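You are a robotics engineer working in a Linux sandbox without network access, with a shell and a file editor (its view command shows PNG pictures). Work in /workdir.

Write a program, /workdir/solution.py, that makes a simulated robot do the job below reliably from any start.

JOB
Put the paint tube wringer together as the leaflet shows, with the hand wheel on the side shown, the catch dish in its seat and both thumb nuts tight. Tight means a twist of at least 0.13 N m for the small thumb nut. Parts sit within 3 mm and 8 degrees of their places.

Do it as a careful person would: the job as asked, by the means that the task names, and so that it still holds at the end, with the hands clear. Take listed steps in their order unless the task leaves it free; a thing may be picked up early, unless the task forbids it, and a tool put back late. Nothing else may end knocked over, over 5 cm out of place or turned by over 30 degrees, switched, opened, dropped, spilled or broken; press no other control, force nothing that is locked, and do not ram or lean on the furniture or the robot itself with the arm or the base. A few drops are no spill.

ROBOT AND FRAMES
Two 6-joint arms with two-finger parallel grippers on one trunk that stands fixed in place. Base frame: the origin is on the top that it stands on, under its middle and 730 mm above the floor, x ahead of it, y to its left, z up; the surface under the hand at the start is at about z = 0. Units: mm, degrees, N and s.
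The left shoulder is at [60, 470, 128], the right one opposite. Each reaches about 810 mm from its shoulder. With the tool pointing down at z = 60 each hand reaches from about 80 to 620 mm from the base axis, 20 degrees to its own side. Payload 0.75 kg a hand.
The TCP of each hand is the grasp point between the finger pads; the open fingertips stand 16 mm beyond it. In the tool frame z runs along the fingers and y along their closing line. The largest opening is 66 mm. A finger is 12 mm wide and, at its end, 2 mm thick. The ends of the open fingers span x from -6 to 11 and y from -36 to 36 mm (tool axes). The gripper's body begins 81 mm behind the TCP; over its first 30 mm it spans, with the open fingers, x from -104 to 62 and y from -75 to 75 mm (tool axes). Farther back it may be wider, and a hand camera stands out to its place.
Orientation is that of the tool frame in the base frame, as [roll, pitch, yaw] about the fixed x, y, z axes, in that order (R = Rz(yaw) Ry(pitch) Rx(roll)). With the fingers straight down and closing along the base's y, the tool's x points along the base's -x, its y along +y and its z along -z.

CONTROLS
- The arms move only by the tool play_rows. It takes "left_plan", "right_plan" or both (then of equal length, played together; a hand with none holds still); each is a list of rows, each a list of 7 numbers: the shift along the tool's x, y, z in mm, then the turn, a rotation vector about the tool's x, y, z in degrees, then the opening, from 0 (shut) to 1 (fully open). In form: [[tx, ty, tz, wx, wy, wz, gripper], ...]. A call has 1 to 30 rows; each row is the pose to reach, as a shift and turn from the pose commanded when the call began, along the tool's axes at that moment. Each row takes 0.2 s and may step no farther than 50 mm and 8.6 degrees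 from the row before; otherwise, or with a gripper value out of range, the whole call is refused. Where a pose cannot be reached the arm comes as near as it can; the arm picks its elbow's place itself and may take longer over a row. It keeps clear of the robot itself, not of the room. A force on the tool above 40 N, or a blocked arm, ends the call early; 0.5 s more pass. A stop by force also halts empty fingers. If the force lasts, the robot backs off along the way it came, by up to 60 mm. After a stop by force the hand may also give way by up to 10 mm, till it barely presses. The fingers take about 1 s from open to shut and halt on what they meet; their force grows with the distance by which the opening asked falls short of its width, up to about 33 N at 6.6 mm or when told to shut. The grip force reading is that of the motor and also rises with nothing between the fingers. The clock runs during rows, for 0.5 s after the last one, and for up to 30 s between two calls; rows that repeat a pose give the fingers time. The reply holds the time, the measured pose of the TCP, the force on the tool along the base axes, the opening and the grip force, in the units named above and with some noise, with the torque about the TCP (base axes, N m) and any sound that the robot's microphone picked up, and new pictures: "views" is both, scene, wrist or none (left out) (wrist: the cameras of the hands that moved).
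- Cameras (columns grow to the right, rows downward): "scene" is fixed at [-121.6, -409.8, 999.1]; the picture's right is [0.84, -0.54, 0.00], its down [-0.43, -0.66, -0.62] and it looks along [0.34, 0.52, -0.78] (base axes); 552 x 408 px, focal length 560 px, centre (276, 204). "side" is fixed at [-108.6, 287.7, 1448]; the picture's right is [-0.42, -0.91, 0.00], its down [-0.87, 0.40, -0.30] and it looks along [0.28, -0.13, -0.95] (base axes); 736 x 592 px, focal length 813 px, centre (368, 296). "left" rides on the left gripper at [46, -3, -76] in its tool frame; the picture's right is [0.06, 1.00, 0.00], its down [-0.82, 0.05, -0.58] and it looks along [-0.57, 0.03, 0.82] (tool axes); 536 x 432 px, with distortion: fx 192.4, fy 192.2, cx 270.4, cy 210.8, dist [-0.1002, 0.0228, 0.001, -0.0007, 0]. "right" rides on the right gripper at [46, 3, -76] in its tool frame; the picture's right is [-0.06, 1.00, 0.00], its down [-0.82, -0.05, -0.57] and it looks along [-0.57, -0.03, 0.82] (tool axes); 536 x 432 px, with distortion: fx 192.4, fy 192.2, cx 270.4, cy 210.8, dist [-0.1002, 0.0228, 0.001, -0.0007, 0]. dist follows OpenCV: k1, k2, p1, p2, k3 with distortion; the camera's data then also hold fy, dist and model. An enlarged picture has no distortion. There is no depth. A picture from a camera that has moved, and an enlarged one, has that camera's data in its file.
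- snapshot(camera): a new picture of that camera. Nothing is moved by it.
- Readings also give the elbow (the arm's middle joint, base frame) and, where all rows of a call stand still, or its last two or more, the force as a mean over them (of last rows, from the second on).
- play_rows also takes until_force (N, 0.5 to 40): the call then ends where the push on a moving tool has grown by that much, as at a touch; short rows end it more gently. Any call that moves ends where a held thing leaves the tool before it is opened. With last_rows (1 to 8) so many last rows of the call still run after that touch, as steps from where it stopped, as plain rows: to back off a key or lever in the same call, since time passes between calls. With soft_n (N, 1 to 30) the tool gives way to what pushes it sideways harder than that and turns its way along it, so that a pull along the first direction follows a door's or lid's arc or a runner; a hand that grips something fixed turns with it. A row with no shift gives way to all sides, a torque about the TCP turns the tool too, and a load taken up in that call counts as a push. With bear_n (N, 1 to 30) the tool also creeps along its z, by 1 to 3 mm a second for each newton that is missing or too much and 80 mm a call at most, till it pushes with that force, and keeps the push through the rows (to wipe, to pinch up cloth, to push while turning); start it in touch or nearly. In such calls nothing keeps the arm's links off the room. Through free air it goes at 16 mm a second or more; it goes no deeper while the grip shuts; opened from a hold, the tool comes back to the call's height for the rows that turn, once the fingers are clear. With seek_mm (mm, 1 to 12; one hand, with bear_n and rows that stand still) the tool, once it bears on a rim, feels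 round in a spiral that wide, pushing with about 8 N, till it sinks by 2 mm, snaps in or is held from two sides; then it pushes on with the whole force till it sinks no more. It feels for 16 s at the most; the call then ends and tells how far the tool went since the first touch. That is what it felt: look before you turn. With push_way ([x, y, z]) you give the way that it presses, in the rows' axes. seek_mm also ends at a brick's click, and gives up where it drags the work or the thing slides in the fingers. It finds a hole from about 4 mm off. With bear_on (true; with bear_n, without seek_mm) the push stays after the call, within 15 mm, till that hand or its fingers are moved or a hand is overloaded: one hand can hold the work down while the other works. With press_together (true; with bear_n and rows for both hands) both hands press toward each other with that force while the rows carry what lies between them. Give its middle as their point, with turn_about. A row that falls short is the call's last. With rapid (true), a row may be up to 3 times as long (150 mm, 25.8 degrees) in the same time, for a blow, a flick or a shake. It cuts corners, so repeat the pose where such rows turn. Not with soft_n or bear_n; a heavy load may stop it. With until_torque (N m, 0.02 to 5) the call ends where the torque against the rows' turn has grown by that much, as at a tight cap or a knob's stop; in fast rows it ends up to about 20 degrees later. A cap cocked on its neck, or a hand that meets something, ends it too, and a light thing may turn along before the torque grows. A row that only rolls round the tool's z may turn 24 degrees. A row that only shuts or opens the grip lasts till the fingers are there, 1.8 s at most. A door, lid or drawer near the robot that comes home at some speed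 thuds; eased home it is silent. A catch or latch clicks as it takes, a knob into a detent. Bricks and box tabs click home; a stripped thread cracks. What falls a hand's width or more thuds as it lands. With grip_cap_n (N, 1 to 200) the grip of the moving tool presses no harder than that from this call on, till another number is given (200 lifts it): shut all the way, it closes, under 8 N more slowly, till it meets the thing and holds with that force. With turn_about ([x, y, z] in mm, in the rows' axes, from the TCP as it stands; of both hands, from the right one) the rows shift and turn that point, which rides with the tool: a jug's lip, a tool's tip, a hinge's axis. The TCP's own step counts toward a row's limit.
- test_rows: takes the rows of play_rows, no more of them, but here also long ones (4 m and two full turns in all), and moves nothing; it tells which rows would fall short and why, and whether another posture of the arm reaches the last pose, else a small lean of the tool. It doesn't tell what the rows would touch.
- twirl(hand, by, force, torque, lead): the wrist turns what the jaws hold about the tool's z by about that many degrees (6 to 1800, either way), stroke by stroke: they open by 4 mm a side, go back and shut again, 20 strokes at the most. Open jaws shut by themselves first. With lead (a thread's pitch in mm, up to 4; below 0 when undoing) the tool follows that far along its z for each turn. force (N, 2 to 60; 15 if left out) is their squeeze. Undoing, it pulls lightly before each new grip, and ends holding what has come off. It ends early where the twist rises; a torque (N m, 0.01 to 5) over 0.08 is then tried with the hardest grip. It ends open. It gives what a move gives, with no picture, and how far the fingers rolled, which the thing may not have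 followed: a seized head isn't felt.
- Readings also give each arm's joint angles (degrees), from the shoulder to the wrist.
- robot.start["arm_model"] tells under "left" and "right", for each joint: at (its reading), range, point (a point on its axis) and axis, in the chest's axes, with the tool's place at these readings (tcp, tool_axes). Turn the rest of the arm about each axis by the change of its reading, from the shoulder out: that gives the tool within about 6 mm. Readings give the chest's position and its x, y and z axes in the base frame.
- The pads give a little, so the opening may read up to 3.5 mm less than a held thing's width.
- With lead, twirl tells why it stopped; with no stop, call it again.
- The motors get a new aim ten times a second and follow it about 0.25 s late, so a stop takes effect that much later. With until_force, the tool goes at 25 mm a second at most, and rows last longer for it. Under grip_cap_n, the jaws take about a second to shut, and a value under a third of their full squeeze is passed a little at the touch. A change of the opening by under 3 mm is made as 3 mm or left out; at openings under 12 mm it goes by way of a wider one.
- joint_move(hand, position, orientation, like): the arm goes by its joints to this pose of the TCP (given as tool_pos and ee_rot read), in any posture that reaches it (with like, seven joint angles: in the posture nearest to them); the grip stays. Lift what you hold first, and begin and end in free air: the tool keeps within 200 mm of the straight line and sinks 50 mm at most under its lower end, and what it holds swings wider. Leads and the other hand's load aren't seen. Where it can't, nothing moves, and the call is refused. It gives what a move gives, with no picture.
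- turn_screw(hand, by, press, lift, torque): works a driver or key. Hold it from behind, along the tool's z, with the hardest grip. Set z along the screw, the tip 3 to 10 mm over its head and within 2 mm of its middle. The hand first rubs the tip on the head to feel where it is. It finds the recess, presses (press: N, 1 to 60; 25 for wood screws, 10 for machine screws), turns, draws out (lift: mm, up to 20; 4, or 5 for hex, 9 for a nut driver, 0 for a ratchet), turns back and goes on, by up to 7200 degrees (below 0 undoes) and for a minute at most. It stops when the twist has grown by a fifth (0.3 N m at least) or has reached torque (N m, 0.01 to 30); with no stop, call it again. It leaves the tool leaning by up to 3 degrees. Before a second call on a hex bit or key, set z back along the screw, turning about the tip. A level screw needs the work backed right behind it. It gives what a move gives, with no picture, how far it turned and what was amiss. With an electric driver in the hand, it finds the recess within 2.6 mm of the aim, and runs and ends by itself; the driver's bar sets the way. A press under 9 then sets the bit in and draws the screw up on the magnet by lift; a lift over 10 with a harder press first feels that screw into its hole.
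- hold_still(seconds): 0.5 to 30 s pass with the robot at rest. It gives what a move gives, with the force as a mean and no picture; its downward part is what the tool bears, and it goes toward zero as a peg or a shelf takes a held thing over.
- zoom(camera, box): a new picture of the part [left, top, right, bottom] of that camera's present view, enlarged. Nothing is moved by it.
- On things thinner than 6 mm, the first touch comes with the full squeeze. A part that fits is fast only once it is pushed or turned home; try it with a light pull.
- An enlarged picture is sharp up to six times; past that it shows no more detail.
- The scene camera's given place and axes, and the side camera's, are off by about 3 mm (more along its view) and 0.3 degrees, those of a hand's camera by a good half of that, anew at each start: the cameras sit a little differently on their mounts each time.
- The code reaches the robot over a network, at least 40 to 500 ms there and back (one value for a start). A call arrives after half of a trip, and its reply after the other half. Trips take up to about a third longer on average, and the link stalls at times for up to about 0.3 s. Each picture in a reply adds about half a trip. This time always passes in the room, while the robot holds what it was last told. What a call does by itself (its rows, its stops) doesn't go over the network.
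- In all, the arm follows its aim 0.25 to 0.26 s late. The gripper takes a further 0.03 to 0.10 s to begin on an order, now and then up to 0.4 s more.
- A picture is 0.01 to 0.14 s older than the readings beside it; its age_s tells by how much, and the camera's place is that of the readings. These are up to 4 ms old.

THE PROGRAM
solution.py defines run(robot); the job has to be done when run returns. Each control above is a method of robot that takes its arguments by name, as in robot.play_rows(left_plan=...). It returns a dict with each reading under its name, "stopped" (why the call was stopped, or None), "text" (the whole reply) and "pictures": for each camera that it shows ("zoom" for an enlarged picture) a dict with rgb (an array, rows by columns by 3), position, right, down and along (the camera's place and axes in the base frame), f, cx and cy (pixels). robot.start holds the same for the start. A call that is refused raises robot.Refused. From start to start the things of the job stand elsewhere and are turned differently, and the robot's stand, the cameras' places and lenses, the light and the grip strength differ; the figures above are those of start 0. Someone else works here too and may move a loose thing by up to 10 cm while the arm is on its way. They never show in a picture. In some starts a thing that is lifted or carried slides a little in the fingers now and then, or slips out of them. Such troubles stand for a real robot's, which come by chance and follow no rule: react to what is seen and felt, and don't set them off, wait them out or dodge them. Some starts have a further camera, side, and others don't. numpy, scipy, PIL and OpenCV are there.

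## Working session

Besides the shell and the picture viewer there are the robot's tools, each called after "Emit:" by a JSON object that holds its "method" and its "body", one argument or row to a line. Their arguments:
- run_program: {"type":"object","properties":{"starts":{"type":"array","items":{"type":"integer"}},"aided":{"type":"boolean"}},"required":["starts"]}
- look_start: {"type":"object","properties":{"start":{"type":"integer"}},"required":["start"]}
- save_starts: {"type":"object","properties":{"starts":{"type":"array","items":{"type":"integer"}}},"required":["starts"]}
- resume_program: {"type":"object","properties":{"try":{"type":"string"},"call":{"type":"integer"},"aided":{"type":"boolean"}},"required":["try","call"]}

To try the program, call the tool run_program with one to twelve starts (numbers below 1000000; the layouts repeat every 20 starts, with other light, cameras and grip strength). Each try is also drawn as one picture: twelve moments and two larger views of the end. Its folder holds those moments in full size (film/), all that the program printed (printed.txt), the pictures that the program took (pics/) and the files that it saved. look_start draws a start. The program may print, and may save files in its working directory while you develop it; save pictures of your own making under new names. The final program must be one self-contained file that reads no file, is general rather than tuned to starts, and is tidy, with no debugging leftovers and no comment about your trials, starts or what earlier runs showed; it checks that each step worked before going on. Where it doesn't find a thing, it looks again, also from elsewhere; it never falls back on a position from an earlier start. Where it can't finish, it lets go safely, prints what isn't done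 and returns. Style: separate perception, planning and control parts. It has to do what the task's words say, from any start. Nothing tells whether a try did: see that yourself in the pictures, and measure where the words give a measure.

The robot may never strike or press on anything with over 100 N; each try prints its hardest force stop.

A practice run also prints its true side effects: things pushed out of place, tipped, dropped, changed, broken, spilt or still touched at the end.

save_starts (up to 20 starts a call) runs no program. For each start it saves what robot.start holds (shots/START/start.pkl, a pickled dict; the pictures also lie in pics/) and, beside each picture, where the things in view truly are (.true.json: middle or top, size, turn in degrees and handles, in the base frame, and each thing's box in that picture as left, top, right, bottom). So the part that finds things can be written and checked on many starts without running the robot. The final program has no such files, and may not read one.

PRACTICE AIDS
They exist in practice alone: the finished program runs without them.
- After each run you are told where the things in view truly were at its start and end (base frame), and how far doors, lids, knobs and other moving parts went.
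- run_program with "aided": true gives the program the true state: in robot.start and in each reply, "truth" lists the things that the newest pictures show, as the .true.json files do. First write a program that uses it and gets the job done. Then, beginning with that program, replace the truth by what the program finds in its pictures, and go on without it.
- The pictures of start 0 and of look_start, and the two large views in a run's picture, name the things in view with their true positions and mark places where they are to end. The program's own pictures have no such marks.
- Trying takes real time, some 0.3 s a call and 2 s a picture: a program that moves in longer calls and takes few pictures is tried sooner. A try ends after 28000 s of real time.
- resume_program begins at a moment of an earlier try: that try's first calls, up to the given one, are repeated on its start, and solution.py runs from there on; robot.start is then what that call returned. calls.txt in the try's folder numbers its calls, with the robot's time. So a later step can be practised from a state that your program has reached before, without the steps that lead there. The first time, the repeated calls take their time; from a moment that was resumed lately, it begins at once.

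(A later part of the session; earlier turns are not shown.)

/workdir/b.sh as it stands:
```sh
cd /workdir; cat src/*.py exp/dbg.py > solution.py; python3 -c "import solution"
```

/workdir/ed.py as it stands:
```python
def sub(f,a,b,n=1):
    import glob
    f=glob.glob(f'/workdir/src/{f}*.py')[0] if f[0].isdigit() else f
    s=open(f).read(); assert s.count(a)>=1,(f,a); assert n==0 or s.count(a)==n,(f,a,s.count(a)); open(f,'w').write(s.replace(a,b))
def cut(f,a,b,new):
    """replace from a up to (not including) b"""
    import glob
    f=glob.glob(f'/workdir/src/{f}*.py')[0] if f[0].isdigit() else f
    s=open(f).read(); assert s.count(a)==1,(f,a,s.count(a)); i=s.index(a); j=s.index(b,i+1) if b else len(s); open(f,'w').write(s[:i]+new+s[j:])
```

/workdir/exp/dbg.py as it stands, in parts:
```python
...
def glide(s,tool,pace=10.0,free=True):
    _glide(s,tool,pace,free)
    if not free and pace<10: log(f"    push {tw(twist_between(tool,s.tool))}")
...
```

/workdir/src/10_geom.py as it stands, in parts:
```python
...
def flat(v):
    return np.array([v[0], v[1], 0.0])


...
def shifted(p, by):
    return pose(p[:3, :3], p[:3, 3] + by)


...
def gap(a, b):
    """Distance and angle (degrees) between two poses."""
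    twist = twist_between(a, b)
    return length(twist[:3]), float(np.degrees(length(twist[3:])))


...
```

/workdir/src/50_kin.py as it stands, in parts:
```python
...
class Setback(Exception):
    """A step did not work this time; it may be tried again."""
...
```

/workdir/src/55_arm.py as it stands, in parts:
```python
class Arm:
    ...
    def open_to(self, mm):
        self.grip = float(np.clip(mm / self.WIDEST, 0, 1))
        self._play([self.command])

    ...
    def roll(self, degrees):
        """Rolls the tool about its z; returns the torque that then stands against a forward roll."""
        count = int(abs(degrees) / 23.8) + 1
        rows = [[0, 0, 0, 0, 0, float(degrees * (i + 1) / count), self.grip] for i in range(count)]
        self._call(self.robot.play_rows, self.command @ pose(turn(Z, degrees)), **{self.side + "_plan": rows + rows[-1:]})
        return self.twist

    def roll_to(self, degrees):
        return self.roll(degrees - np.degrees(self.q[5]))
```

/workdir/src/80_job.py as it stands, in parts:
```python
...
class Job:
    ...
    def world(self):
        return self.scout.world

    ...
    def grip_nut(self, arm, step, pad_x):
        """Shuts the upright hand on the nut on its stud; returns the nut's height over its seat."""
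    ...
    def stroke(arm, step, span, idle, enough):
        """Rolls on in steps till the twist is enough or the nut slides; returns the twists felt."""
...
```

```bash
cd /workdir && cat src/60_plan.py; cat summ.py ed.py
```

```text
# ======================================================================================
# Planning
# ======================================================================================

class Terrain:
    """The height of whatever stands on each square millimetre of the table."""

    CORNER, SIZE = np.array([-150, -750]), np.array([1000, 1500])

    def __init__(self, bodies):
        self.height = np.zeros(self.SIZE, np.float32)
        self.widened = {0: self.height}
        for shape, where in bodies:
            for corners, planes in zip(shape.corners, shape.planes):
                self._stamp(carry(where, corners), planes @ inverse(where))

    def _stamp(self, corners, planes):
        low, high = self._cells(corners.min(0)), self._cells(corners.max(0)) + 1
        xs, ys = np.ogrid[low[0]:high[0], low[1]:high[1]]
        top, bottom = np.full(high - low, corners[:, 2].max()), np.full(high - low, corners[:, 2].min())
        for a, b, c, d in planes:
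            level = -(a * (xs + self.CORNER[0]) + b * (ys + self.CORNER[1]) + d) / (c if abs(c) > 1e-6 else 1e-6)
            top, bottom = (np.minimum(top, level), bottom) if c >= -1e-6 else (top, np.maximum(bottom, level))
        patch = self.height[low[0]:high[0], low[1]:high[1]]
        patch[:] = np.maximum(patch, np.where(top >= bottom, top, 0))

    def _cells(self, points):
        return np.clip(np.round(points[..., :2]).astype(int) - self.CORNER, 0, self.SIZE - 1)

    def under(self, points, within=0):
        """The greatest height within so many mm of each point."""
        if within not in self.widened:
            disc = cv2.getStructuringElement(cv2.MORPH_ELLIPSE if within < 30 else cv2.MORPH_RECT, (2 * within + 1,) * 2)
            self.widened[within] = cv2.dilate(self.height, disc)
        cells = self._cells(np.asarray(points))
        return self.widened[within][cells[..., 0], cells[..., 1]]

    def levels(self, point, radius):
        """The few heights on which a thing of this radius may lie at a point."""
        heights = self.under([point] + [point + turn(Z, a) @ (radius / 2 * X) for a in range(0, 360, 30)])
        return np.sort(heights)[np.r_[True, np.diff(np.sort(heights)) > 5]][:4]

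    def headroom(self, poses, points, within):
        """For each pose, how far the lowest of these points stays above the terrain."""
        placed = points @ poses[:, :3, :3].transpose(0, 2, 1) + poses[:, None, :3, 3]
        return (placed[..., 2] - self.under(placed, within)).min(1)

    def hand_room(self, tools, opening, berths=(1, 3, 8)):
        """The same for a hand, with a berth each for its fingertips, its fingers and its body."""
        return np.min([self.headroom(tools, points, within) - above for points, within, above
                       in zip(hand_points(round(opening)), berths, (1, 3, 8))], axis=0)


class Move:
    """One carry of a part: the arm, the grasp, and the part's poses before and after."""

    def __init__(self, cost, arm, grasp, opening, start, end):
        self.cost, self.arm, self.grasp, self.opening = cost, arm, grasp, opening
        self.start, self.end = start, end
        self.final = True

    @property
    def tool(self):
        return self.start @ self.grasp.tool


def way_out(tool):
    """The most upward direction in which open fingers leave what lies between them."""
    return unit(Z - tool[2, 1] * tool[:3, 1])


class Planner:
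    """Chooses arm and grasp for a part, and a stop on the way where one carry will not do."""

    STANDOFF = 35.0      # height from which the hand looks at a part
    RELEASE = 7.0        # by so much the fingers open to let go

    def __init__(self, arms, terrain, kind):
        self.arms, self.terrain, self.kind = arms, terrain, kind
        self.widths = np.array([grasp.width for grasp in kind.grasps])

    def _ratings(self, arm, where, rise, gapes):
        """For each grasp its least cost at this pose, with the twin pose and the gape that give it."""
        twins = where @ self.kind.twins
        tools = (twins[:, None] @ self.kind.tools[None]).reshape(-1, 4, 4)
        widths = np.tile(self.widths, len(twins))
        tilt = np.degrees(np.arccos(np.clip(-tools[:, 2, 2], -1, 1)))
        cost, gape = np.full(len(tools), np.inf), np.zeros(len(tools))
        for width in np.unique(widths):
            some = np.flatnonzero((tilt < 57) & (widths == width))
            if len(some):
                some = some[arm.reaches(tools[some]) & arm.reaches(pose(None, rise * Z) @ tools[some])]
            if not len(some):
                continue
            angles = np.abs(arm.posture(tools[some]))
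            strain = (0.3 * tilt[some] + 0.01 * tilt[some] ** 2 + 2.0 * np.maximum(42 - angles[:, 2], 0)
                      + 0.03 * angles[:, 5] + np.maximum(angles[:, 5] - 150, 0) + np.maximum(35 - angles[:, 4], 0))
            for rank, extra in enumerate(gapes):
                opening = min(width + extra, arm.WIDEST)
                tight = self.terrain.hand_room(tools[some], opening, (4, 7, 16)) < 0
                price = np.where(self.terrain.hand_room(tools[some], opening) < 0, np.inf, strain + 15 * tight + 8 * rank)
                gape[some] = np.where(price < cost[some], opening, gape[some])
                cost[some] = np.minimum(price, cost[some])
        cost, gape = cost.reshape(len(twins), -1), gape.reshape(len(twins), -1)
        best = cost.argmin(0)
        return cost.min(0), twins[best], gape[best, np.arange(len(best))]

    def _taking(self, arm, where):
        return self._ratings(arm, where, self.STANDOFF, (16, 8))

    def _leaving(self, arm, where, rise):
        return self._ratings(arm, where, rise, (self.RELEASE,))

    def _best(self, takings, leavings):
        moves = []
        for arm in self.arms:
            (taking, starts, gapes), (leaving, ends, _) = takings[arm], leavings[arm]
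            costs = taking + leaving + [grasp.cost for grasp in self.kind.grasps]
            i = costs.argmin()
            moves.append(Move(costs[i], arm, self.kind.grasps[i], gapes[i], starts[i], ends[i]))
        return min(moves, key=lambda move: move.cost)

    def _stops(self, start, goal):
        """Resting poses on free level ground: between the arms, and near where the part is."""
        room = int(self.kind.shape.radius) + 8
        spots = grid(np.arange(110, 460, 10.0), np.arange(-450, 460, 10.0), [0.0])
        spots[:, 2] = self.terrain.under(spots)
        rim = [self.terrain.under(spots + turn(Z, a) @ (room * X)) for a in range(0, 360, 45)]
        level = (np.min(rim, axis=0) > spots[:, 2] - 1) & (spots[:, 2] < BOARD_TOP + 1)
        level &= self.terrain.under(spots, room) < spots[:, 2] + 1
        cramped = 60.0 * (self.terrain.under(spots, room + 20) > spots[:, 2] + 1) + 40.0 * (spots[:, 2] < 1)
        farther = np.max([np.linalg.norm((spots - arm.kinematics.shoulder)[:, :2], axis=1) for arm in self.arms], axis=0)
        detour = np.linalg.norm(spots - (goal[:3, 3] + start[:3, 3]) / 2, axis=1)
        for price in (farther, detour):
            spot = spots[np.where(level, price + cramped, np.inf).argmin()]
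            for rank, rest in enumerate(self.kind.rests):
                round_ = self.kind.axis is not None and abs((rest @ self.kind.axis)[2]) > 0.9
                lowest = (self.kind.shape.hull @ rest[2]).min()
                for yaw in [0] if round_ else range(0, 360, 45):
                    yield rank, pose(turn(Z, yaw) @ rest, spot - lowest * Z)

    def next_move(self, start, goal, rise):
        """The next carry towards the goal, which is entered from rise mm above."""
        takings = {arm: self._taking(arm, self.kind.levelled(start)) for arm in self.arms}
        leavings = {arm: self._leaving(arm, goal, rise) for arm in self.arms}
        best = self._best(takings, leavings)
        if best.cost < 75:
            return best
        for rank, stop in sorted(self._stops(start, goal), key=lambda entry: entry[0]):
            if rank and best.cost < 500:
                break
            first = self._best(takings, {arm: self._leaving(arm, stop, self.STANDOFF) for arm in self.arms})
            if first.cost + 50 < best.cost:
                second = self._best({arm: self._taking(arm, stop) for arm in self.arms}, leavings)
                first.cost += 50 + min(second.cost, 500 + 5 * angle_between(stop[:3, 2], Z))
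                first.final = False
                best = min(best, first, key=lambda move: move.cost)
        if not np.isfinite(best.cost):
            raise Setback(f"no grasp reaches the {self.kind.name}")
        return best


def route(arm, end, terrain, load=None, headroom=25.0):
    """Tool poses from where the hand is to an end pose, just high enough to clear the terrain."""
    start = arm.tool
    rolls = np.radians([arm.posture(start)[5], arm.posture(end)[5]])
    lean = log_rot(swing(start[:3, 2], end[:3, 2]))
    count = int(max(length(end[:3, 3] - start[:3, 3]) / 8, abs(np.diff(rolls)[0]) / 0.08, length(lean) / 0.05)) + 2
    shares = np.linspace(0, 1, count)
    outward = unit(flat((start[:3, 3] + end[:3, 3]) / 2 - arm.kinematics.shoulder))
    points = np.vstack(hand_points(round(arm.opening)) + (() if load is None else (load,)))
    margin = 0.0 if arm.reaches(start, 0.0) and arm.reaches(end, 0.0) else -6.0
    choices = []
    for bulge, room in itertools.product((0, -50, 50, -110, 110), (headroom, 8.0)):
        tools = np.array([pose(exp_rot(lean * s) @ start[:3, :3], (1 - s) * start[:3, 3] + s * end[:3, 3]
                               + bulge * np.sin(np.pi * s) * outward) for s in shares])
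        spins = np.interp(shares, (0, 1), rolls) - np.radians(arm.posture(tools)[:, 5])
        tools = np.array([tool @ pose(exp_rot(spin * Z)) for tool, spin in zip(tools, spins)])
        free = terrain.headroom(tools, points, 8)
        away = [np.linalg.norm((tools - tools[i])[:, :3] @ (-100, 0, -80, 1), axis=1)
                + np.linalg.norm((tools - tools[i])[:, :3, 3], axis=1) for i in (0, -1)]
        wanted = np.min([np.full(count, room), max(free[0], 0) + 0.3 * away[0], max(free[-1], 0) + 0.3 * away[1]], axis=0)
        lift = ndimage.maximum_filter1d(np.maximum(wanted - free, 0), 9)
        heights = tools[:, 2, 3] + lift
        tools[:, 2, 3] = np.minimum(np.maximum.accumulate(heights), np.maximum.accumulate(heights[::-1])[::-1])
        if arm.reaches(tools, margin).all():
            choices.append((lift.max() + 0.5 * abs(bulge) - 10 * room, list(tools) + [end]))
    if not choices:
        raise Setback(f"the {arm.side} arm has no free way")
    return min(choices, key=lambda choice: choice[0])[1]


def within_reach(arm, tool):
    """The tool pose, leaning outward about its fingertips as far as the arm's length asks for."""
    hinge = np.cross(flat(tool[:3, 3] - arm.kinematics.shoulder), Z)
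    for _ in range(40):
        if arm.posture(tool)[2] > 16:
            break
        tool = turned(tool, turn(hinge, 0.5), carry(tool, FINGERTIP * Z))
    return tool


def upright(arm, point, roll):
    """The tool pointing down at a point, with the wrist rolled to this angle."""
    tool = within_reach(arm, pose(turn(Y, 180), point))
    return tool @ pose(turn(Z, roll - arm.posture(tool)[5]))


def raised(arm, mm):
    return within_reach(arm, shifted(arm.tool, mm * way_out(arm.tool)))


def lookout(arm, target, eye, roll, terrain):
    """The tool pose that shows a target clear of the fingers, from as near to the eye as may be."""
    detours = grid(np.arange(-270, 271, 30.0), np.arange(-360, 361, 30.0), np.arange(-120, 61, 30.0))
    ways = unit(target - eye - detours)
    across = unit(Y - ways[:, 1:2] * ways)
    tools = np.tile(pose(), (len(ways), 1, 1))
    tools[:, :3, :3] = np.stack([np.cross(across, ways), across, ways], axis=2) @ turn(Y, 9)
    for _ in range(3):
        tools[:, :3, 3] = eye + detours - tools[:, :3, :3] @ arm.calibration.first_mount[:3, 3]
        spins = np.radians(roll - arm.posture(tools)[:, 5:])
        tools[:, :3, :3] = Rotation.from_rotvec(ways * spins).as_matrix() @ tools[:, :3, :3]
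    cost = np.linalg.norm(detours, axis=1) + 3 * np.maximum(30 - arm.posture(tools)[:, 2], 0)
    cost[~arm.reaches(tools, 7)] = np.inf
    for i in np.argsort(cost)[:np.isfinite(cost).sum()]:
        if terrain.hand_room(tools[i:i + 1], arm.WIDEST, (8, 8, 8))[0] > 25:
            return cost[i], tools[i]
    return np.inf, None


class Part:
    def __init__(self, kind):
        self.kind = kind
        self.pose = None         # where it lies loose, if that is known
        self.place = None        # its pose in the frame once it is built in
        self.last_seen = None

    def lose(self, near=None):
        if near is not None or self.pose is not None:
            self.last_seen = self.kind.middle(self.pose) if near is None else near
        self.pose = None


class Step:
    """A step of the leaflet: a part's pose in the frame, and how far above that its way in begins."""

    def __init__(self, kind, place, entry, proud=0.0):
        self.kind, self.place, self.entry = kind, place, entry
        self.proud = proud       # how far above its place the part stops when it is put on
        self.part = None
        self.done = False


def leaflet_steps(wheel_on_right):
    return ([Step(WHEEL_ROLLER, pose(turn(Z, 0 if wheel_on_right else 180), 24 * Z), 48),
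             Step(PLAIN_ROLLER, pose(None, 44.2 * Z), 27.8)]
            + [Step(BLOCK, pose(None, (0, y, 48.2)), 19.8) for _, y in STUDS[::-1]]
            + [Step(BRIDGE, pose(None, POST_TOP * Z), STUD_TOP - POST_TOP + 1)]
            + [Step(NUT, pose(None, (x, y, BRIDGE_TOP)), STUD_TOP - BRIDGE_TOP + 1, 7.5) for x, y in STUDS[::-1]]
            + [Step(DISH, pose(None, SEAT - 4.3 * Z), 4.3)])


class World:
    """What is known of the things on the table."""

    def __init__(self, frame):
        self.frame = self.board = frame
        self.stand = pose()
        self.leaflets = [standing(frame @ pose(None, (140, y, 0)), 0) for y in (0, -90, 90)]      # till it is seen
        self.parts = [Part(step.kind) for step in leaflet_steps(True)]

    def missing(self):
        return [part for part in self.parts if part.pose is None and part.place is None]

    def fixtures(self):
        return [(RESTS, self.board), (STAND, self.stand)] + [(LEAFLET, where) for where in self.leaflets]

    def built(self, frame, without=None):
        return [(p.kind.shape, frame @ p.place) for p in self.parts if p.place is not None and p is not without]

    def assembly(self):
        """The frame with what is built into it. Of the parts, only the bridge sits exactly enough to go by."""
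        shape = Shape()
        for other, where in [(FRAME, pose())] + self.built(pose()):
            shape.include(other, where, other in (FRAME, BRIDGE.shape))
        return shape.finish()

    def loose(self, without=None):
        return [(p.kind.shape, p.pose) for p in self.parts if p.pose is not None and p is not without]

    def bodies(self, without=None):
        return self.fixtures() + [(FRAME, self.frame)] + self.built(self.frame, without) + self.loose(without)

    def terrain(self, without=None):
        return Terrain([(BOARD, self.board)] + self.bodies(without))

    def grounded(self, kind, where):
        """The pose set down on the board or the table, if it nearly lies on it."""
        above = Terrain([(BOARD, self.board)]).headroom(where[None], kind.shape.filling, 0)[0]
        return shifted(where, -above * Z) if abs(above) < 5 else where
import sys,glob,re,numpy as np
PL={'hand wheel roller':[(0,-9,36)],'plain roller':[(0,0,56)],'bearing block':[(0,45,69.5),(0,-45,69.5)],'bridge bar':[(0,0,84)],'small thumb nut':[(16,45,95),(-16,-45,95)],'catch dish':[(-57,0,28.3)]}
for d in sorted(sum([glob.glob(f'runs/{a}*') for a in sys.argv[1:]],[])):
    try: L=open(d+'/log.txt').read().split('\n')
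    except: print(d,'no log'); continue
    out=''
    for l in L:
        if ' TRUTH ' in l:
            T=eval(l.split('TRUTH')[1]); F=[t for t in T if 'frame' in t[0]]
            if F:
                a=np.radians(F[0][2]+90); R=np.array([[np.cos(a),-np.sin(a),0],[np.sin(a),np.cos(a),0],[0,0,1]]); o=np.array(F[0][1])*[1,1,0]+R@[25.9,0,0]
                out=f"frame {F[0][1][:2]} {F[0][2]+90:.0f} err "+' '.join(f"{t[0].split()[-2][:2]}{min(np.linalg.norm(R.T@(np.array(t[1])-o)-p) for p in PL[t[0]]):.1f}" for t in T if t[0] in PL)
    print('#',d[5:],L[-2].strip(),out)
    last=None;k=0
    for l in L:
        if 'PRINT' in l or ' ! ' in l or 'Traceback' in l or 'Error' in l:
            if 'is together' in l or (' ! ' in l and 'stopped in row' in l): continue
            k+=1
            if k<9 or 'Not done' in l: print('     ',l[:170])
def sub(f,a,b,n=1):
    import glob
    f=glob.glob(f'/workdir/src/{f}*.py')[0] if f[0].isdigit() else f
    s=open(f).read(); assert s.count(a)>=1,(f,a); assert n==0 or s.count(a)==n,(f,a,s.count(a)); open(f,'w').write(s.replace(a,b))
def cut(f,a,b,new):
    """replace from a up to (not including) b"""
    import glob
    f=glob.glob(f'/workdir/src/{f}*.py')[0] if f[0].isdigit() else f
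    s=open(f).read(); assert s.count(a)==1,(f,a,s.count(a)); i=s.index(a); j=s.index(b,i+1) if b else len(s); open(f,'w').write(s[:i]+new+s[j:])
```

```bash
cd /workdir && for r in runs/021_start64 runs/021_start68 runs/021_start72; do echo $r; grep -E "stroke|nut height" $r/log.txt | cut -c1-260; done
```

```text
runs/021_start64
 368   775    nut height 5.5 right (7s/6.6)
 369   779    stroke 330.0 idle 0.07 [9] open 24.7 drift [ 0.3  0.1 -1.1] [([344.0, -90.0, 100.0], 128.0)] [([334.0, -45.0, 56.0], -90.0)] (4s/6.4)
 380   795    nut height 4.6 right (7s/5.7)
 381   799    stroke 330.0 idle 0.11 [4] open 24.7 drift [ 0.3 -0.4 -0.9] [([344.0, -90.0, 99.0], 158.0)] [([334.0, -45.0, 56.0], -90.0)] (4s/6.6)
 390   811    nut height 3.6 right (4s/4.3)
 391   815    stroke 330.0 idle 0.11 [4] open 24.7 drift [ 0.5  0.1 -1. ] [([344.0, -90.0, 98.0], -171.0)] [([334.0, -45.0, 56.0], -90.0)] (4s/6.4)
 400   828    nut height 2.9 right (4s/4.2)
 414   846    stroke 23.5 idle 0.12 [ 2  5  1  0  4  2  3  7  4  5  3  2  4 -3] open 24.7 drift [ 0.1 -0.6 -1.2] [([344.0, -90.0, 97.0], -138.0)] [([334.0, -45.0, 56.0], -90.0)] (18s/22.8)
 424   860    nut height 1.6 right (6s/4.7)
 438   878    stroke 23.5 idle 0.11 [2 5 2 0 4 5 7 0 2 5 4 2 5 3] open 24.7 drift [ 0.2 -0.6 -0.9] [([344.0, -90.0, 96.0], -106.0)] [([334.0, -45.0, 56.0], -90.0)] (18s/23.5)
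 450   896    nut height 1.0 right (8s/5.3)
 464   913    stroke 23.5 idle 0.12 [ 3  5  6  6  1  2  5  5  4  1  2 -2 -2  0] open 24.7 drift [ 0.2 -0.5 -1.2] [([344.0, -90.0, 96.0], -73.0)] [([334.0, -45.0, 56.0], -90.0)] (18s/23.1)
 473   926    nut height 0.1 right (4s/4.5)
 483   939    stroke 23.5 idle 0.12 [ 2  1 -1  6  2  4  1  0 26 12] open 23.9 drift [ 0.6  0.4 -1. ] [([344.0, -90.0, 95.0], 84.0)] [([334.0, -45.0, 56.0], -90.0)] (13s/18.5)
 495   955    nut height 0.0 right (8s/6.2)
 514   979    stroke 4 idle 0.12 [28 33 16 32 15 29 19 25 20 14  7 12 29 15 37 17 27 26 21] open 24.7 drift [-0.9  2.5 -1. ] [([344.0, -90.0, 95.0], 74.0)] [([334.0, -45.0, 56.0], -90.0)] (24s/37.6)
 560  1066    nut height 3.7 left (18s/10.6)
 561  1070    stroke 330.0 idle 0.13 [-1] open 24.7 drift [-2.5  1.9 -0.6] [([344.0, -89.0, 95.0], 76.0), ([374.0, 2.0, 100.0], -101.0)] [([333.0, -44.0, 56.0], -89.0)] (4s/6.4)
 572  1085    nut height 3.5 left (7s/5.8)
 573  1089    stroke 330.0 idle 0.10 [-3] open 24.7 drift [-1.9  0.9 -0.8] [([344.0, -87.0, 95.0], 76.0), ([373.0, 4.0, 99.0], -71.0)] [([332.0, -43.0, 56.0], -88.0)] (4s/6.1)
 584  1105    nut height 2.5 left (7s/6.4)
 598  1123    stroke 23.5 idle 0.09 [ 4  2  7  6  4  7  4  5  5  4  5  6 -1  6] open 24.7 drift [-2.5  1.8 -0.7] [([345.0, -86.0, 95.0], 78.0), ([371.0, 6.0, 98.0], -40.0)] [([332.0, -41.0, 56.0], -86.0)] (18s/28.0)
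 614  1147    nut height 2.3 left (15s/8.4)
 628  1165    stroke 23.5 idle 0.10 [6 7 3 6 3 5 4 6 1 6 0 4 2 2] open 24.7 drift [-1.   1.1 -0.9] [([345.0, -85.0, 95.0], 79.0), ([370.0, 8.0, 97.0], -8.0)] [([331.0, -41.0, 56.0], -86.0)] (18s/27.2)
 638  1178    nut height 1.0 left (5s/4.9)
 652  1196    stroke 23.5 idle 0.11 [4 0 4 1 4 6 3 0 3 2 4 6 1 4] open 24.7 drift [-1.9  1.5 -0.6] [([345.0, -83.0, 95.0], 80.0), ([368.0, 10.0, 96.0], 25.0)] [([331.0, -39.0, 56.0], -84.0)] (18s/29.1)
 664  1214    nut height 0.0 left (9s/8.2)
 678  1232    stroke 23.5 idle 0.11 [ 2  2  3  2  4  1 -1  0  3  2  1  1  2  2] open 24.7 drift [-1.5  1.  -1. ] [([345.0, -82.0, 95.0], 81.0), ([367.0, 11.0, 96.0], 58.0)] [([330.0, -38.0, 56.0], -83.0)] (18s/33.9)
 690  1250    nut height 0.0 left (9s/7.8)
 700  1263    stroke 23.5 idle 0.11 [ 6  5  2  3  0 -1  0  7 32 13] open 24.3 drift [-0.6 -1.1 -0.4] [([346.0, -81.0, 95.0], 82.0), ([366.0, 13.0, 95.0], -141.0)] [([330.0, -37.0, 56.0], -82.0)] (13s/23.0)
 715  1285    nut height 0.0 left (14s/9.3)
 735  1310    stroke 4 idle 0.11 [34 15 31 14 29 18 20 17  3  5 21 31 20 34 19 31 19 25 18  1] open 24.3 drift [ 5.5  3.7 -0.3] [([346.0, -80.0, 95.0], 82.0), ([366.0, 13.0, 95.0], -147.0)] [([330.0, -37.0, 56.0], -82.0)] (26s/41.9)
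runs/021_start68
 905  2007    nut height 6.3 right (14s/8.4)
 906  2011    stroke 330.0 idle 0.07 [2] open 25.0 drift [ 0.8 -0.6 -1.1] [([344.0, -90.0, 100.0], -51.0)] [([334.0, -45.0, 56.0], -90.0)] (4s/5.8)
 917  2028    nut height 5.2 right (8s/5.6)
 918  2032    stroke 330.0 idle 0.06 [3] open 25.0 drift [ 0.2  0.  -1.3] [([344.0, -90.0, 99.0], -21.0)] [([334.0, -45.0, 56.0], -90.0)] (4s/5.8)
 932  2055    nut height 4.2 right (13s/7.7)
 933  2059    stroke 330.0 idle 0.06 [2] open 25.0 drift [-0.6  0.3 -1.2] [([344.0, -90.0, 98.0], 10.0)] [([334.0, -45.0, 56.0], -90.0)] (4s/5.8)
 943  2074    nut height 3.4 right (6s/5.0)
 944  2078    stroke 330.0 idle 0.06 [4] open 25.0 drift [-0.1 -0.2 -1.2] [([344.0, -90.0, 97.0], 41.0)] [([334.0, -45.0, 56.0], -90.0)] (4s/5.5)
 955  2095    nut height 2.4 right (8s/5.7)
 969  2114    stroke 23.5 idle 0.07 [4 4 2 4 2 6 6 0 4 2 3 2 3 5] open 25.0 drift [ 0.3 -0.1 -1.4] [([344.0, -90.0, 96.0], 74.0)] [([334.0, -45.0, 56.0], -90.0)] (19s/27.0)
 978  2128    nut height 1.7 right (4s/4.6)
 992  2146    stroke 23.5 idle 0.07 [6 4 2 5 4 4 4 4 0 4 4 7 5 3] open 24.8 drift [-0.1 -0.3 -1.4] [([344.0, -90.0, 96.0], 108.0)] [([334.0, -45.0, 56.0], -90.0)] (19s/27.3)
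1002  2162    nut height 0.0 right (6s/5.7)
1012  2176    stroke 23.5 idle 0.07 [ 4  1  6  4  3  3  3  3 31 12] open 24.4 drift [ 0.5  0.5 -0.5] [([344.0, -90.0, 95.0], -95.0)] [([334.0, -45.0, 56.0], -90.0)] (13s/22.9)
1024  2194    nut height 0.0 right (9s/7.4)
1041  2217    stroke 4 idle 0.07 [28 34 17 27 24 23 19 13 10 22 30 21 31 20 27 26 25] open 25.0 drift [-3.   3.6 -1.6] [([344.0, -90.0, 95.0], -103.0)] [([334.0, -45.0, 56.0], -90.0)] (23s/36.4)
1089  2310    nut height 6.5 right (13s/8.2)
1090  2314    stroke 330.0 idle 0.06 [0] open 24.8 drift [-0.3 -1.1  0.7] [([376.0, -1.0, 101.0], 97.0), ([344.0, -91.0, 95.0], -103.0)] [([334.0, -46.0, 57.0], -90.0)] (4s/5.5)
1108  2343    nut height 5.4 right (20s/11.7)
1109  2347    stroke 330.0 idle 0.06 [5] open 24.8 drift [ 0.2 -0.2 -0.7] [([376.0, 0.0, 99.0], 126.0), ([344.0, -90.0, 95.0], -103.0)] [([334.0, -45.0, 56.0], -90.0)] (4s/6.0)
1123  2370    nut height 4.4 right (13s/9.3)
1124  2374    stroke 330.0 idle 0.06 [1] open 24.8 drift [-0.1 -0.2 -0.9] [([376.0, -1.0, 99.0], 156.0), ([344.0, -91.0, 95.0], -103.0)] [([334.0, -46.0, 56.0], -90.0)] (4s/6.4)
1134  2390    nut height 3.3 right (6s/6.2)
1135  2393    stroke 330.0 idle 0.07 [3] open 24.8 drift [ 0.1 -0.3 -0.7] [([376.0, -1.0, 97.0], -175.0), ([344.0, -91.0, 95.0], -103.0)] [([334.0, -46.0, 56.0], -90.0)] (4s/6.9)
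1147  2413    nut height 2.5 right (10s/7.3)
1161  2432    stroke 23.5 idle 0.08 [3 3 4 5 4 3 6 2 4 6 0 4 6 3] open 24.8 drift [ 0.2 -0.3 -0.6] [([375.0, -1.0, 96.0], -145.0), ([344.0, -91.0, 95.0], -103.0)] [([334.0, -46.0, 56.0], -90.0)] (19s/33.9)
1177  2458    nut height 1.6 right (16s/12.7)
1191  2477    stroke 23.5 idle 0.09 [ 6 -1  4  5  4  4  4  4  3  5  0  4  5  5] open 24.6 drift [ 0.1 -0.5 -0.4] [([375.0, -1.0, 96.0], -115.0), ([343.0, -91.0, 95.0], -103.0)] [([333.0, -46.0, 56.0], -90.0)] (19s/38.2)
1204  2498    nut height 0.6 right (11s/9.8)
1213  2510    stroke 23.5 idle 0.09 [ 0  5 -2  3  2  2  3 20 10] open 24.8 drift [ 0.4  0.4 -0.4] [([375.0, -1.0, 95.0], 57.0), ([343.0, -91.0, 95.0], -103.0)] [([333.0, -46.0, 56.0], -90.0)] (12s/25.7)
1227  2532    nut height 0.1 right (13s/11.9)
1243  2554    stroke 4 idle 0.10 [23 24 34 12 21 16 14 16  7  7 15 24 30 13 22 17] open 24.8 drift [-2.1  0.   0.8] [([379.0, -5.0, 95.0], 44.0), ([343.0, -94.0, 95.0], -105.0)] [([335.0, -49.0, 56.0], -92.0)] (21s/44.4)
runs/021_start72
 263   512    nut height 4.5 left (10s/8.0)
 264   516    stroke 330.0 idle 0.10 [8] open 24.7 drift [-1.7 -0.1 -1.1] [([343.0, 10.0, 100.0], 106.0)] [([334.0, 55.0, 56.0], -90.0)] (4s/6.3)
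 275   531    nut height 4.4 left (7s/5.7)
 276   534    stroke 330.0 idle 0.10 [5] open 24.7 drift [-0.2 -0.2 -0.7] [([343.0, 10.0, 99.0], 135.0)] [([334.0, 55.0, 56.0], -90.0)] (4s/6.0)
 286   548    nut height 3.6 left (5s/4.9)
 287   552    stroke 330.0 idle 0.10 [3] open 24.6 drift [-0.9 -0.3 -1. ] [([343.0, 10.0, 98.0], 164.0)] [([333.0, 55.0, 56.0], -91.0)] (4s/5.7)
 305   576    nut height 2.6 left (17s/10.1)
 319   593    stroke 23.5 idle 0.10 [7 5 4 4 4 3 6 3 4 2 5 7 6 4] open 24.6 drift [-0.5 -0.8 -0.6] [([343.0, 10.0, 97.0], -166.0)] [([333.0, 56.0, 56.0], -91.0)] (16s/27.0)
 332   611    nut height 1.8 left (10s/6.8)
 346   627    stroke 23.5 idle 0.11 [ 5  4  5  3  4  3  3  7  2  7 -1  3  3  5] open 24.4 drift [-0.5 -0.2 -0.7] [([342.0, 11.0, 96.0], -136.0)] [([333.0, 56.0, 56.0], -91.0)] (16s/27.5)
 355   638    nut height 0.8 left (4s/4.3)
 369   654    stroke 23.5 idle 0.12 [6 2 3 9 4 2 1 3 2 4 4 3 1 1] open 24.4 drift [-0.4 -0.2 -0.9] [([342.0, 11.0, 96.0], -106.0)] [([333.0, 56.0, 56.0], -91.0)] (16s/27.7)
 380   669    nut height 0.0 left (6s/6.7)
 390   680    stroke 23.5 idle 0.12 [ 2  5  6  4  6 -1 -1  3 33 14] open 24.6 drift [-0.7 -2.5 -0.4] [([342.0, 11.0, 95.0], 43.0)] [([333.0, 56.0, 56.0], -91.0)] (12s/21.0)
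 402   696    nut height 0.0 left (8s/6.8)
 414   710    stroke 4 idle 0.12 [30 14 26 25 19 13  8 24 37 18 36 21] open 24.4 drift [ 1.6  0.9 -0. ] [([341.0, 11.0, 95.0], 37.0)] [([333.0, 56.0, 56.0], -91.0)] (14s/22.7)
 464   792    nut height 4.6 left (9s/6.1)
 465   796    stroke 330.0 idle 0.11 [1] open 24.3 drift [-1.6  0.7 -1.4] [([375.0, 102.0, 100.0], -47.0), ([342.0, 12.0, 95.0], 38.0)] [([332.0, 57.0, 56.0], -90.0)] (4s/5.6)
 478   813    nut height 4.4 left (9s/5.5)
 479   817    stroke 330.0 idle 0.12 [7] open 24.1 drift [ 0.1 -0.  -1.1] [([375.0, 102.0, 99.0], -15.0), ([342.0, 12.0, 95.0], 38.0)] [([332.0, 57.0, 56.0], -90.0)] (4s/4.9)
 489   829    nut height 3.8 left (5s/4.3)
 490   833    stroke 330.0 idle 0.13 [1] open 24.3 drift [-1.3  1.  -1.2] [([374.0, 104.0, 98.0], 16.0), ([343.0, 13.0, 95.0], 39.0)] [([332.0, 58.0, 56.0], -89.0)] (4s/6.0)
 500   846    nut height 2.7 left (5s/4.6)
 514   862    stroke 23.5 idle 0.14 [ 2  0  0  1  0  8  4  4  3  4  3  1 -1  1] open 24.3 drift [-0.7  0.1 -0.7] [([374.0, 104.0, 97.0], 47.0), ([343.0, 14.0, 95.0], 39.0)] [([332.0, 59.0, 56.0], -89.0)] (16s/23.5)
 524   876    nut height 1.7 left (5s/4.9)
 538   892    stroke 23.5 idle 0.15 [-2 -2 -1  0 -4 -4  2  6  2  1  0  3 -3 -1] open 24.2 drift [-0.4 -0.2 -1.2] [([373.0, 104.0, 96.0], 78.0), ([343.0, 14.0, 95.0], 39.0)] [([332.0, 59.0, 56.0], -89.0)] (16s/29.7)
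 549   906    nut height 0.9 left (6s/7.6)
 563   922    stroke 23.5 idle 0.15 [-4  0 -3 -3  2  0  1 -6  1 -2  0  3  1  1] open 24.2 drift [ 0.1  0.2 -1. ] [([373.0, 104.0, 96.0], 109.0), ([343.0, 14.0, 95.0], 39.0)] [([332.0, 59.0, 56.0], -89.0)] (16s/29.7)
 573   935    nut height 0.1 left (5s/5.8)
 583   946    stroke 23.5 idle 0.15 [-5 -4  4  0  4 -1 -3  9 38 17] open 24.3 drift [-0.4  0.6 -0.9] [([373.0, 104.0, 95.0], -101.0), ([343.0, 14.0, 95.0], 39.0)] [([332.0, 59.0, 56.0], -89.0)] (11s/20.7)
 593   959    nut height 0.0 left (5s/5.5)
 604   972    stroke 4 idle 0.14 [34 18 27 26 24 17 12 15 27 40 18] open 24.4 drift [ 2.2  1.9 -0.4] [([373.0, 104.0, 95.0], -104.0), ([343.0, 14.0, 95.0], 39.0)] [([332.0, 59.0, 56.0], -89.0)] (13s/21.8)
```

```bash
cd /workdir && cat exp/n1.py exp/res.py; ls runs | tail -8; cut -c1-220 runs/023*/printed.txt | head -60
```

```text
def run(robot):
    R=Res(robot); side='left' if robot.start['left_opening']<50 else 'right'
    arm=Arm(R,side); arm.grip=42/66; cam=Camera(R,side,arm)
    def yaw():
        y=[t['yaw'] for t in R.truth if 'nut' in t['name'] and t['centre'][2]>50]; f=[(t['yaw'],t['centre'][:2]) for t in R.truth if 'frame' in t['name']]
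        return y[0]-f[0][0] if y and f else 0
    arm.command=arm._aim(arm.q)
    arm.glide(shifted(arm.tool,25*Z),5); arm.swing_to(arm.tool); arm.roll_to(-100)
    def see(guess):
        v=cam.look(carry(guess,NUT.shape.hull),10); return locate(NUT.shape,guess,v,spread(5,3),10).pose
    nut=see(arm.tool@pose(turn(X,180),(2,0,45.5)))
    def grip(px,tipz):
        nonlocal nut
        for i in range(2):
            tool=pose(swing(arm.tool[:3,2],-nut[:3,2])@arm.tool[:3,:3],carry(nut,(tipz+16)*Z))@pose(None,-px*X)
            arm.glide(tool,5); arm.settle(tool,.5,1.5,5); nut=see(nut)
        arm.shut(); nut=see(nut)
        return (inverse(arm.tool)@nut)[:3,3], arm.opening, R.last.get(side+'_grip_force')
    def about(d,px,n=1,wait=1):
        rows=[]
        for i in range(n):
            p=turned(pose(),turn(Z,d*(i+1)/n),px*X); rows.append([*map(float,p[:3,3]),0,0,d*(i+1)/n,arm.grip])
        arm._call(R.play_rows,arm.command@p,**{side+'_plan':rows+rows[-1:]*wait}); return f"{arm.twist*100:.0f}@{yaw():.0f}"
    for px,tipz,step,n in ((0.5,4.5,8,5),(3.5,4.5,8,5),(0.5,8.5,8,5),(0.5,1.0,8,5),(3.5,1.0,8,5),(0.5,4.5,20,2),(0.5,1.0,20,2)):
        g=grip(px,tipz); out=[f"{yaw():.0f}"]
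        for k in range(3):
            if yaw()<140: out.append(about(yaw()-143,0,2))
        out.append('|')
        out+=[about(step,0) for _ in range(n)]+[about(0,0)]
        nut=see(nut)
        print(px,tipz,*g,*out,(inverse(arm.tool)@nut)[:3,3],arm.opening)
        arm.roll(-1); arm.glide(arm.tool,free=False); arm.open_to(42); nut=see(nut)

ARM_MODEL={'left': {'point': [[60.0, 470.0, -48.0], [60.0, 470.0, 0.0], [60.0, 470.0, 0.0], [104.9, 434.0, 300.4], [261.0, 309.0, 303.6], [339.1, 246.5, 305.2], [337.4, 247.8, 200.5]], 'tcp': [336.0, 249.0, 105.5]}, 'right': {'point': [[60.0, -470.0, -48.0], [60.0, -470.0, 0.0], [60.0, -470.0, 0.0], [172.4, -315.5, 238.8], [287.4, -157.4, 281.4], [344.9, -78.4, 302.7], [343.3, -80.3, 198.0]], 'tcp': [341.9, -82.0, 103.0]}}
np.set_printoptions(precision=2,suppress=True,linewidth=200)
class Res:
    def __init__(s,robot):
        s.r=robot; s.Refused=robot.Refused; s.start=dict(robot.start); s.start['arm_model']=ARM_MODEL; s.truth=s.start.get('truth')
        s.start['pictures']={c:robot.snapshot(camera=c)['pictures'][c] for c in ('left','right','scene')}
    def __getattr__(s,n):
        def f(**k):
            r=getattr(s.r,n)(**k); s.truth=r.get('truth',s.truth); s.last=r; return r
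        return f
020_start75
020_start78
020_start79
021_start64
021_start68
021_start72
022_start72
023_start72
0.5 4.5 [ 0.32  2.34 20.74] 24.3 None 128 -38@134 -22@143 | 20@139 42@133 52@128 48@127 29@126 25@126 [-2.21  2.2  20.79] 24.3
3.5 4.5 [ 3.47  2.65 21.73] 24.8 None 126 -31@126 -28@140 | 39@136 50@131 49@128 38@127 25@127 27@127 [ 7.    2.2  21.66] 24.6
0.5 8.5 [ 1.35  2.03 25.51] 24.4 None 127 -28@142 | 13@141 44@136 52@130 50@127 18@126 12@126 [-1.93  2.02 25.25] 24.4
0.5 1.0 [ 0.35  1.74 18.41] 24.8 None 126 -40@126 -33@140 | 35@137 47@132 49@127 42@127 31@127 23@126 [-3.44  1.9  18.51] 24.1
3.5 1.0 [ 2.88  2.32 16.51] 24.7 None 126 -18@127 -37@135 -29@143 | 30@139 46@133 55@128 48@125 29@125 27@125 [-1.88  2.07 16.16] 24.3
Traceback (most recent call last):
  File "solution.py", line 2132, in run
    out+=[about(step,0) for _ in range(n)]+[about(0,0)]
          ~~~~~^^^^^^^^
  File "solution.py", line 2126, in about
    arm._call(R.play_rows,arm.command@p,**{side+'_plan':rows+rows[-1:]*wait}); return f"{arm.twist*100:.0f}@{yaw():.0f}"
    ~~~~~~~~~^^^^^^^^^^^^^^^^^^^^^^^^^^^^^^^^^^^^^^^^^^^^^^^^^^^^^^^^^^^^^^^^
  File "solution.py", line 1171, in _call
    raise Setback(f"the {self.side} arm stopped: {reply['stopped']}")
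<run_path>.Setback: the left arm stopped: stopped in row 2 (left hand): the held thing left the tool; the commanded pose is now the measured one
```

```bash
cd /workdir && grep -n "FIRM\|def stroke" src/80_job.py; tail -5 runs/023_start72/calls.txt | cut -c1-250
```

```text
12:    SEATED, TIGHT, FIRM = 0.1, 0.2, 0.28      # twists in N m: the nut bears, is tight with a margin, is left
200:                twists = self.stroke(arm, 4, 56, np.median(idle), self.FIRM)
239:    def stroke(arm, step, span, idle, enough):
569 892.4 s zoom
570 893.9 s play_rows
571 895.2 s play_rows
572 896.6 s play_rows
573 898.1 s play_rows
```

```bash
cd /workdir && python3 - <<'EOF'
from ed import sub,cut
sub('80',"    SEATED, TIGHT, FIRM = 0.1, 0.2, 0.28      # twists in N m: the nut bears, is tight with a margin, is left",
"    SEATED, TIGHT = 0.11, 0.2    # twists in N m at which a nut bears, and is tight with a margin")
cut('80',"        idle, seated, height = [], False, np.inf\n","        else:\n            raise Setback(\"it does not come tight\")",
'''        idle, height = [], np.inf
        seated = gap(step.part.place, step.place)[0] < 1.5
        for _ in range(20):
            arm.roll_to(-self.ROLL_END - 4)
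            idle.append(arm.roll(4))
            height = min(self.grip_nut(arm, step, 2.0 if seated else 1.0), height - 0.8)
            # The loose frame creeps along with the rolling hand, so each stroke leans back to where it stood.
            back = np.clip(flat(stud - (self.world.frame @ step.place)[:3, 3]), -1.5, 1.5)
            arm.glide(shifted(arm.tool, back - 1.5 * Z), free=False)
            if seated:
                twists = self.stroke(arm, 6, 24, np.median(idle), np.inf)
            else:
                span = 2 * self.ROLL_END - 2
                twists = self.stroke(arm, span if height > 2.8 else 23.5, span, np.median(idle), self.SEATED)
            arm.roll(-1)
            arm.glide(arm.tool, free=False)
            arm.open_to(42)
            if seated and np.mean(sorted(twists)[-2:]) > self.TIGHT:
                break
            seated = max(twists) > self.SEATED
''')
cut('80',"            if twists[-1] > enough:\n","                break\n        return twists",
"            if twists[-1] > enough or arm.opening < width - 1.8:\n")
EOF
sh b.sh
```

```text
(no output)
```

Emit:
{"method": "run_program", "body": {
  "starts": [80,95,98,99],
  "aided": true
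}}

```text
start 80: the program ran to its end; ended at 889 s after 640 calls; force stops 0; side effects: none; picture: runs/024_start80/film.png
truly, at the start (base frame, mm): hand wheel roller middle [236.0, 350.0, 22.0], turned -164.0 degrees; plain roller middle [385.0, 310.0, 30.0], turned -90.0 degrees; bearing block middle [377.0, 485.0, 22.0], turned -106.0 degrees; bearing block middle [225.0, 265.0, 22.0], turned 30.0 degrees; bridge bar middle [385.0, -90.0, 26.0], turned -90.0 degrees; catch dish middle [309.0, -123.0, 21.0], turned -127.0 degrees; small thumb nut middle [262.0, 18.0, 19.0], turned -175.0 degrees; small thumb nut middle [210.0, 81.0, 19.0], turned -129.0 degrees
truly, at the end (base frame, mm): hand wheel roller middle [360.0, 97.0, 36.0], turned -90.0 degrees; plain roller middle [360.0, 108.0, 56.0], turned -90.0 degrees; bearing block middle [360.0, 152.0, 69.0], turned -90.0 degrees; bearing block middle [360.0, 62.0, 69.0], turned 90.0 degrees; bridge bar middle [360.0, 108.0, 84.0], turned -90.0 degrees; catch dish middle [304.0, 106.0, 28.0], turned -77.0 degrees; small thumb nut middle [344.0, 62.0, 95.0], turned 176.0 degrees; small thumb nut middle [376.0, 152.0, 95.0], turned -131.0 degrees; wringer frame middle [334.0, 107.0, 56.0], turned -90.0 degrees; tube wringer board middle [340.0, 105.0, 15.0], turned -90.0 degrees
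The wringer is together and both nuts are tight.

start 95: the program ran to its end; ended at 917 s after 610 calls; force stops 0; side effects: none; picture: runs/024_start95/film.png
truly, at the start (base frame, mm): hand wheel roller middle [96.0, 197.0, 13.0], turned 88.0 degrees; plain roller middle [385.0, 360.0, 30.0], turned -90.0 degrees; bearing block middle [311.0, 518.0, 22.0], turned -84.0 degrees; bearing block middle [392.0, 540.0, 22.0], turned -14.0 degrees; bridge bar middle [385.0, -40.0, 26.0], turned -90.0 degrees; catch dish middle [211.0, 283.0, 21.0], turned -39.0 degrees; small thumb nut middle [365.0, -225.0, 19.0], turned 117.0 degrees; small thumb nut middle [241.0, 27.0, 19.0], turned 168.0 degrees; wringer frame middle [334.0, 155.0, 56.0], turned -90.0 degrees; tube wringer board middle [340.0, 155.0, 15.0], turned -90.0 degrees; tube wringer leaflet middle [602.0, 104.0, 133.0], turned -91.0 degrees
truly, at the end (base frame, mm): hand wheel roller middle [360.0, 145.0, 36.0], turned -90.0 degrees; plain roller middle [360.0, 155.0, 56.0], turned -90.0 degrees; bearing block middle [360.0, 110.0, 69.0], turned -90.0 degrees; bearing block middle [360.0, 200.0, 69.0], turned -90.0 degrees; bridge bar middle [360.0, 155.0, 84.0], turned -90.0 degrees; catch dish middle [211.0, 283.0, 21.0], turned -39.0 degrees; small thumb nut middle [344.0, 110.0, 95.0], turned -27.0 degrees; small thumb nut middle [376.0, 200.0, 95.0], turned -179.0 degrees; wringer frame middle [334.0, 155.0, 56.0], turned -90.0 degrees; tube wringer board middle [340.0, 155.0, 15.0], turned -90.0 degrees
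catch dish: no grasp reaches the catch dish
catch dish: no grasp reaches the catch dish
catch dish: no grasp reaches the catch dish
catch dish: no grasp reaches the catch dish
catch dish: no grasp reaches the catch dish
catch dish: no grasp reaches the catch dish
catch dish: no grasp reaches the catch dish
catch dish: no grasp reaches the catch dish
catch dish: no grasp reaches the catch dish
Giving up: the catch dish could not be fitted
Not done: catch dish

start 98: the program ran to its end; ended at 1208 s after 658 calls; force stops 0; side effects: none; picture: runs/024_start98/film.png
truly, at the start (base frame, mm): hand wheel roller middle [130.0, 328.0, 13.0], turned -121.0 degrees; plain roller middle [384.0, 260.0, 30.0], turned -90.0 degrees; bearing block middle [419.0, 404.0, 22.0], turned -121.0 degrees; bearing block middle [299.0, 166.0, 22.0], turned 18.0 degrees; bridge bar middle [385.0, -140.0, 26.0], turned -90.0 degrees; catch dish middle [223.0, -222.0, 21.0], turned 169.0 degrees; small thumb nut middle [292.0, -348.0, 19.0], turned -71.0 degrees; small thumb nut middle [225.0, -39.0, 19.0], turned 62.0 degrees; wringer frame middle [334.0, 55.0, 56.0], turned -90.0 degrees; tube wringer board middle [340.0, 55.0, 15.0], turned -90.0 degrees; tube wringer leaflet middle [602.0, 65.0, 133.0], turned -92.0 degrees
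truly, at the end (base frame, mm): hand wheel roller middle [359.0, 48.0, 36.0], turned -90.0 degrees; plain roller middle [359.0, 55.0, 56.0], turned -90.0 degrees; bearing block middle [359.0, 100.0, 69.0], turned -90.0 degrees; bearing block middle [358.0, 11.0, 69.0], turned 90.0 degrees; bridge bar middle [360.0, 57.0, 84.0], turned -90.0 degrees; catch dish middle [302.0, 57.0, 28.0], turned -72.0 degrees; small thumb nut middle [343.0, 11.0, 95.0], turned -79.0 degrees; small thumb nut middle [375.0, 101.0, 95.0], turned 45.0 degrees; wringer frame middle [333.0, 56.0, 56.0], turned -90.0 degrees
thumb nut: the left arm stopped: stopped in row 9 (left hand): the held thing left the tool; the commanded pose is now the measured one
The wringer is together and both nuts are tight.

start 99: the program ran to its end; ended at 1381 s after 800 calls; force stops 0; side effects: none; picture: runs/024_start99/film.png
truly, at the start (base frame, mm): hand wheel roller middle [249.0, 261.0, 25.0], turned 146.0 degrees; plain roller middle [384.0, 260.0, 30.0], turned -90.0 degrees; bearing block middle [235.0, 145.0, 22.0], turned -24.0 degrees; bearing block middle [478.0, 387.0, 22.0], turned -21.0 degrees; bridge bar middle [385.0, -140.0, 26.0], turned -90.0 degrees; catch dish middle [259.0, -163.0, 21.0], turned -22.0 degrees; small thumb nut middle [191.0, -174.0, 10.0], turned 102.0 degrees; small thumb nut middle [340.0, -340.0, 19.0], turned -74.0 degrees; wringer frame middle [334.0, 55.0, 56.0], turned -90.0 degrees; tube wringer board middle [340.0, 55.0, 15.0], turned -90.0 degrees; tube wringer leaflet middle [598.0, 48.0, 133.0], turned -91.0 degrees
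truly, at the end (base frame, mm): hand wheel roller middle [359.0, 47.0, 36.0], turned -92.0 degrees; plain roller middle [360.0, 55.0, 56.0], turned -92.0 degrees; bearing block middle [358.0, 11.0, 69.0], turned 88.0 degrees; bridge bar middle [360.0, 56.0, 84.0], turned -92.0 degrees; catch dish middle [303.0, 58.0, 28.0], turned -70.0 degrees; small thumb nut middle [377.0, 100.0, 95.0], turned -7.0 degrees; small thumb nut middle [342.0, 12.0, 95.0], turned -70.0 degrees; wringer frame middle [334.0, 57.0, 56.0], turned -92.0 degrees
hand wheel roller: the left arm stopped: stopped in row 9 (left hand): the held thing left the tool; the commanded pose is now the measured one
bearing block: the left arm stopped: stopped in row 7 (left hand): the held thing left the tool; the commanded pose is now the measured one
bearing block: the left arm stopped: stopped in row 6 (left hand): the held thing left the tool; the commanded pose is now the measured one
The wringer is together and both nuts are tight.
```

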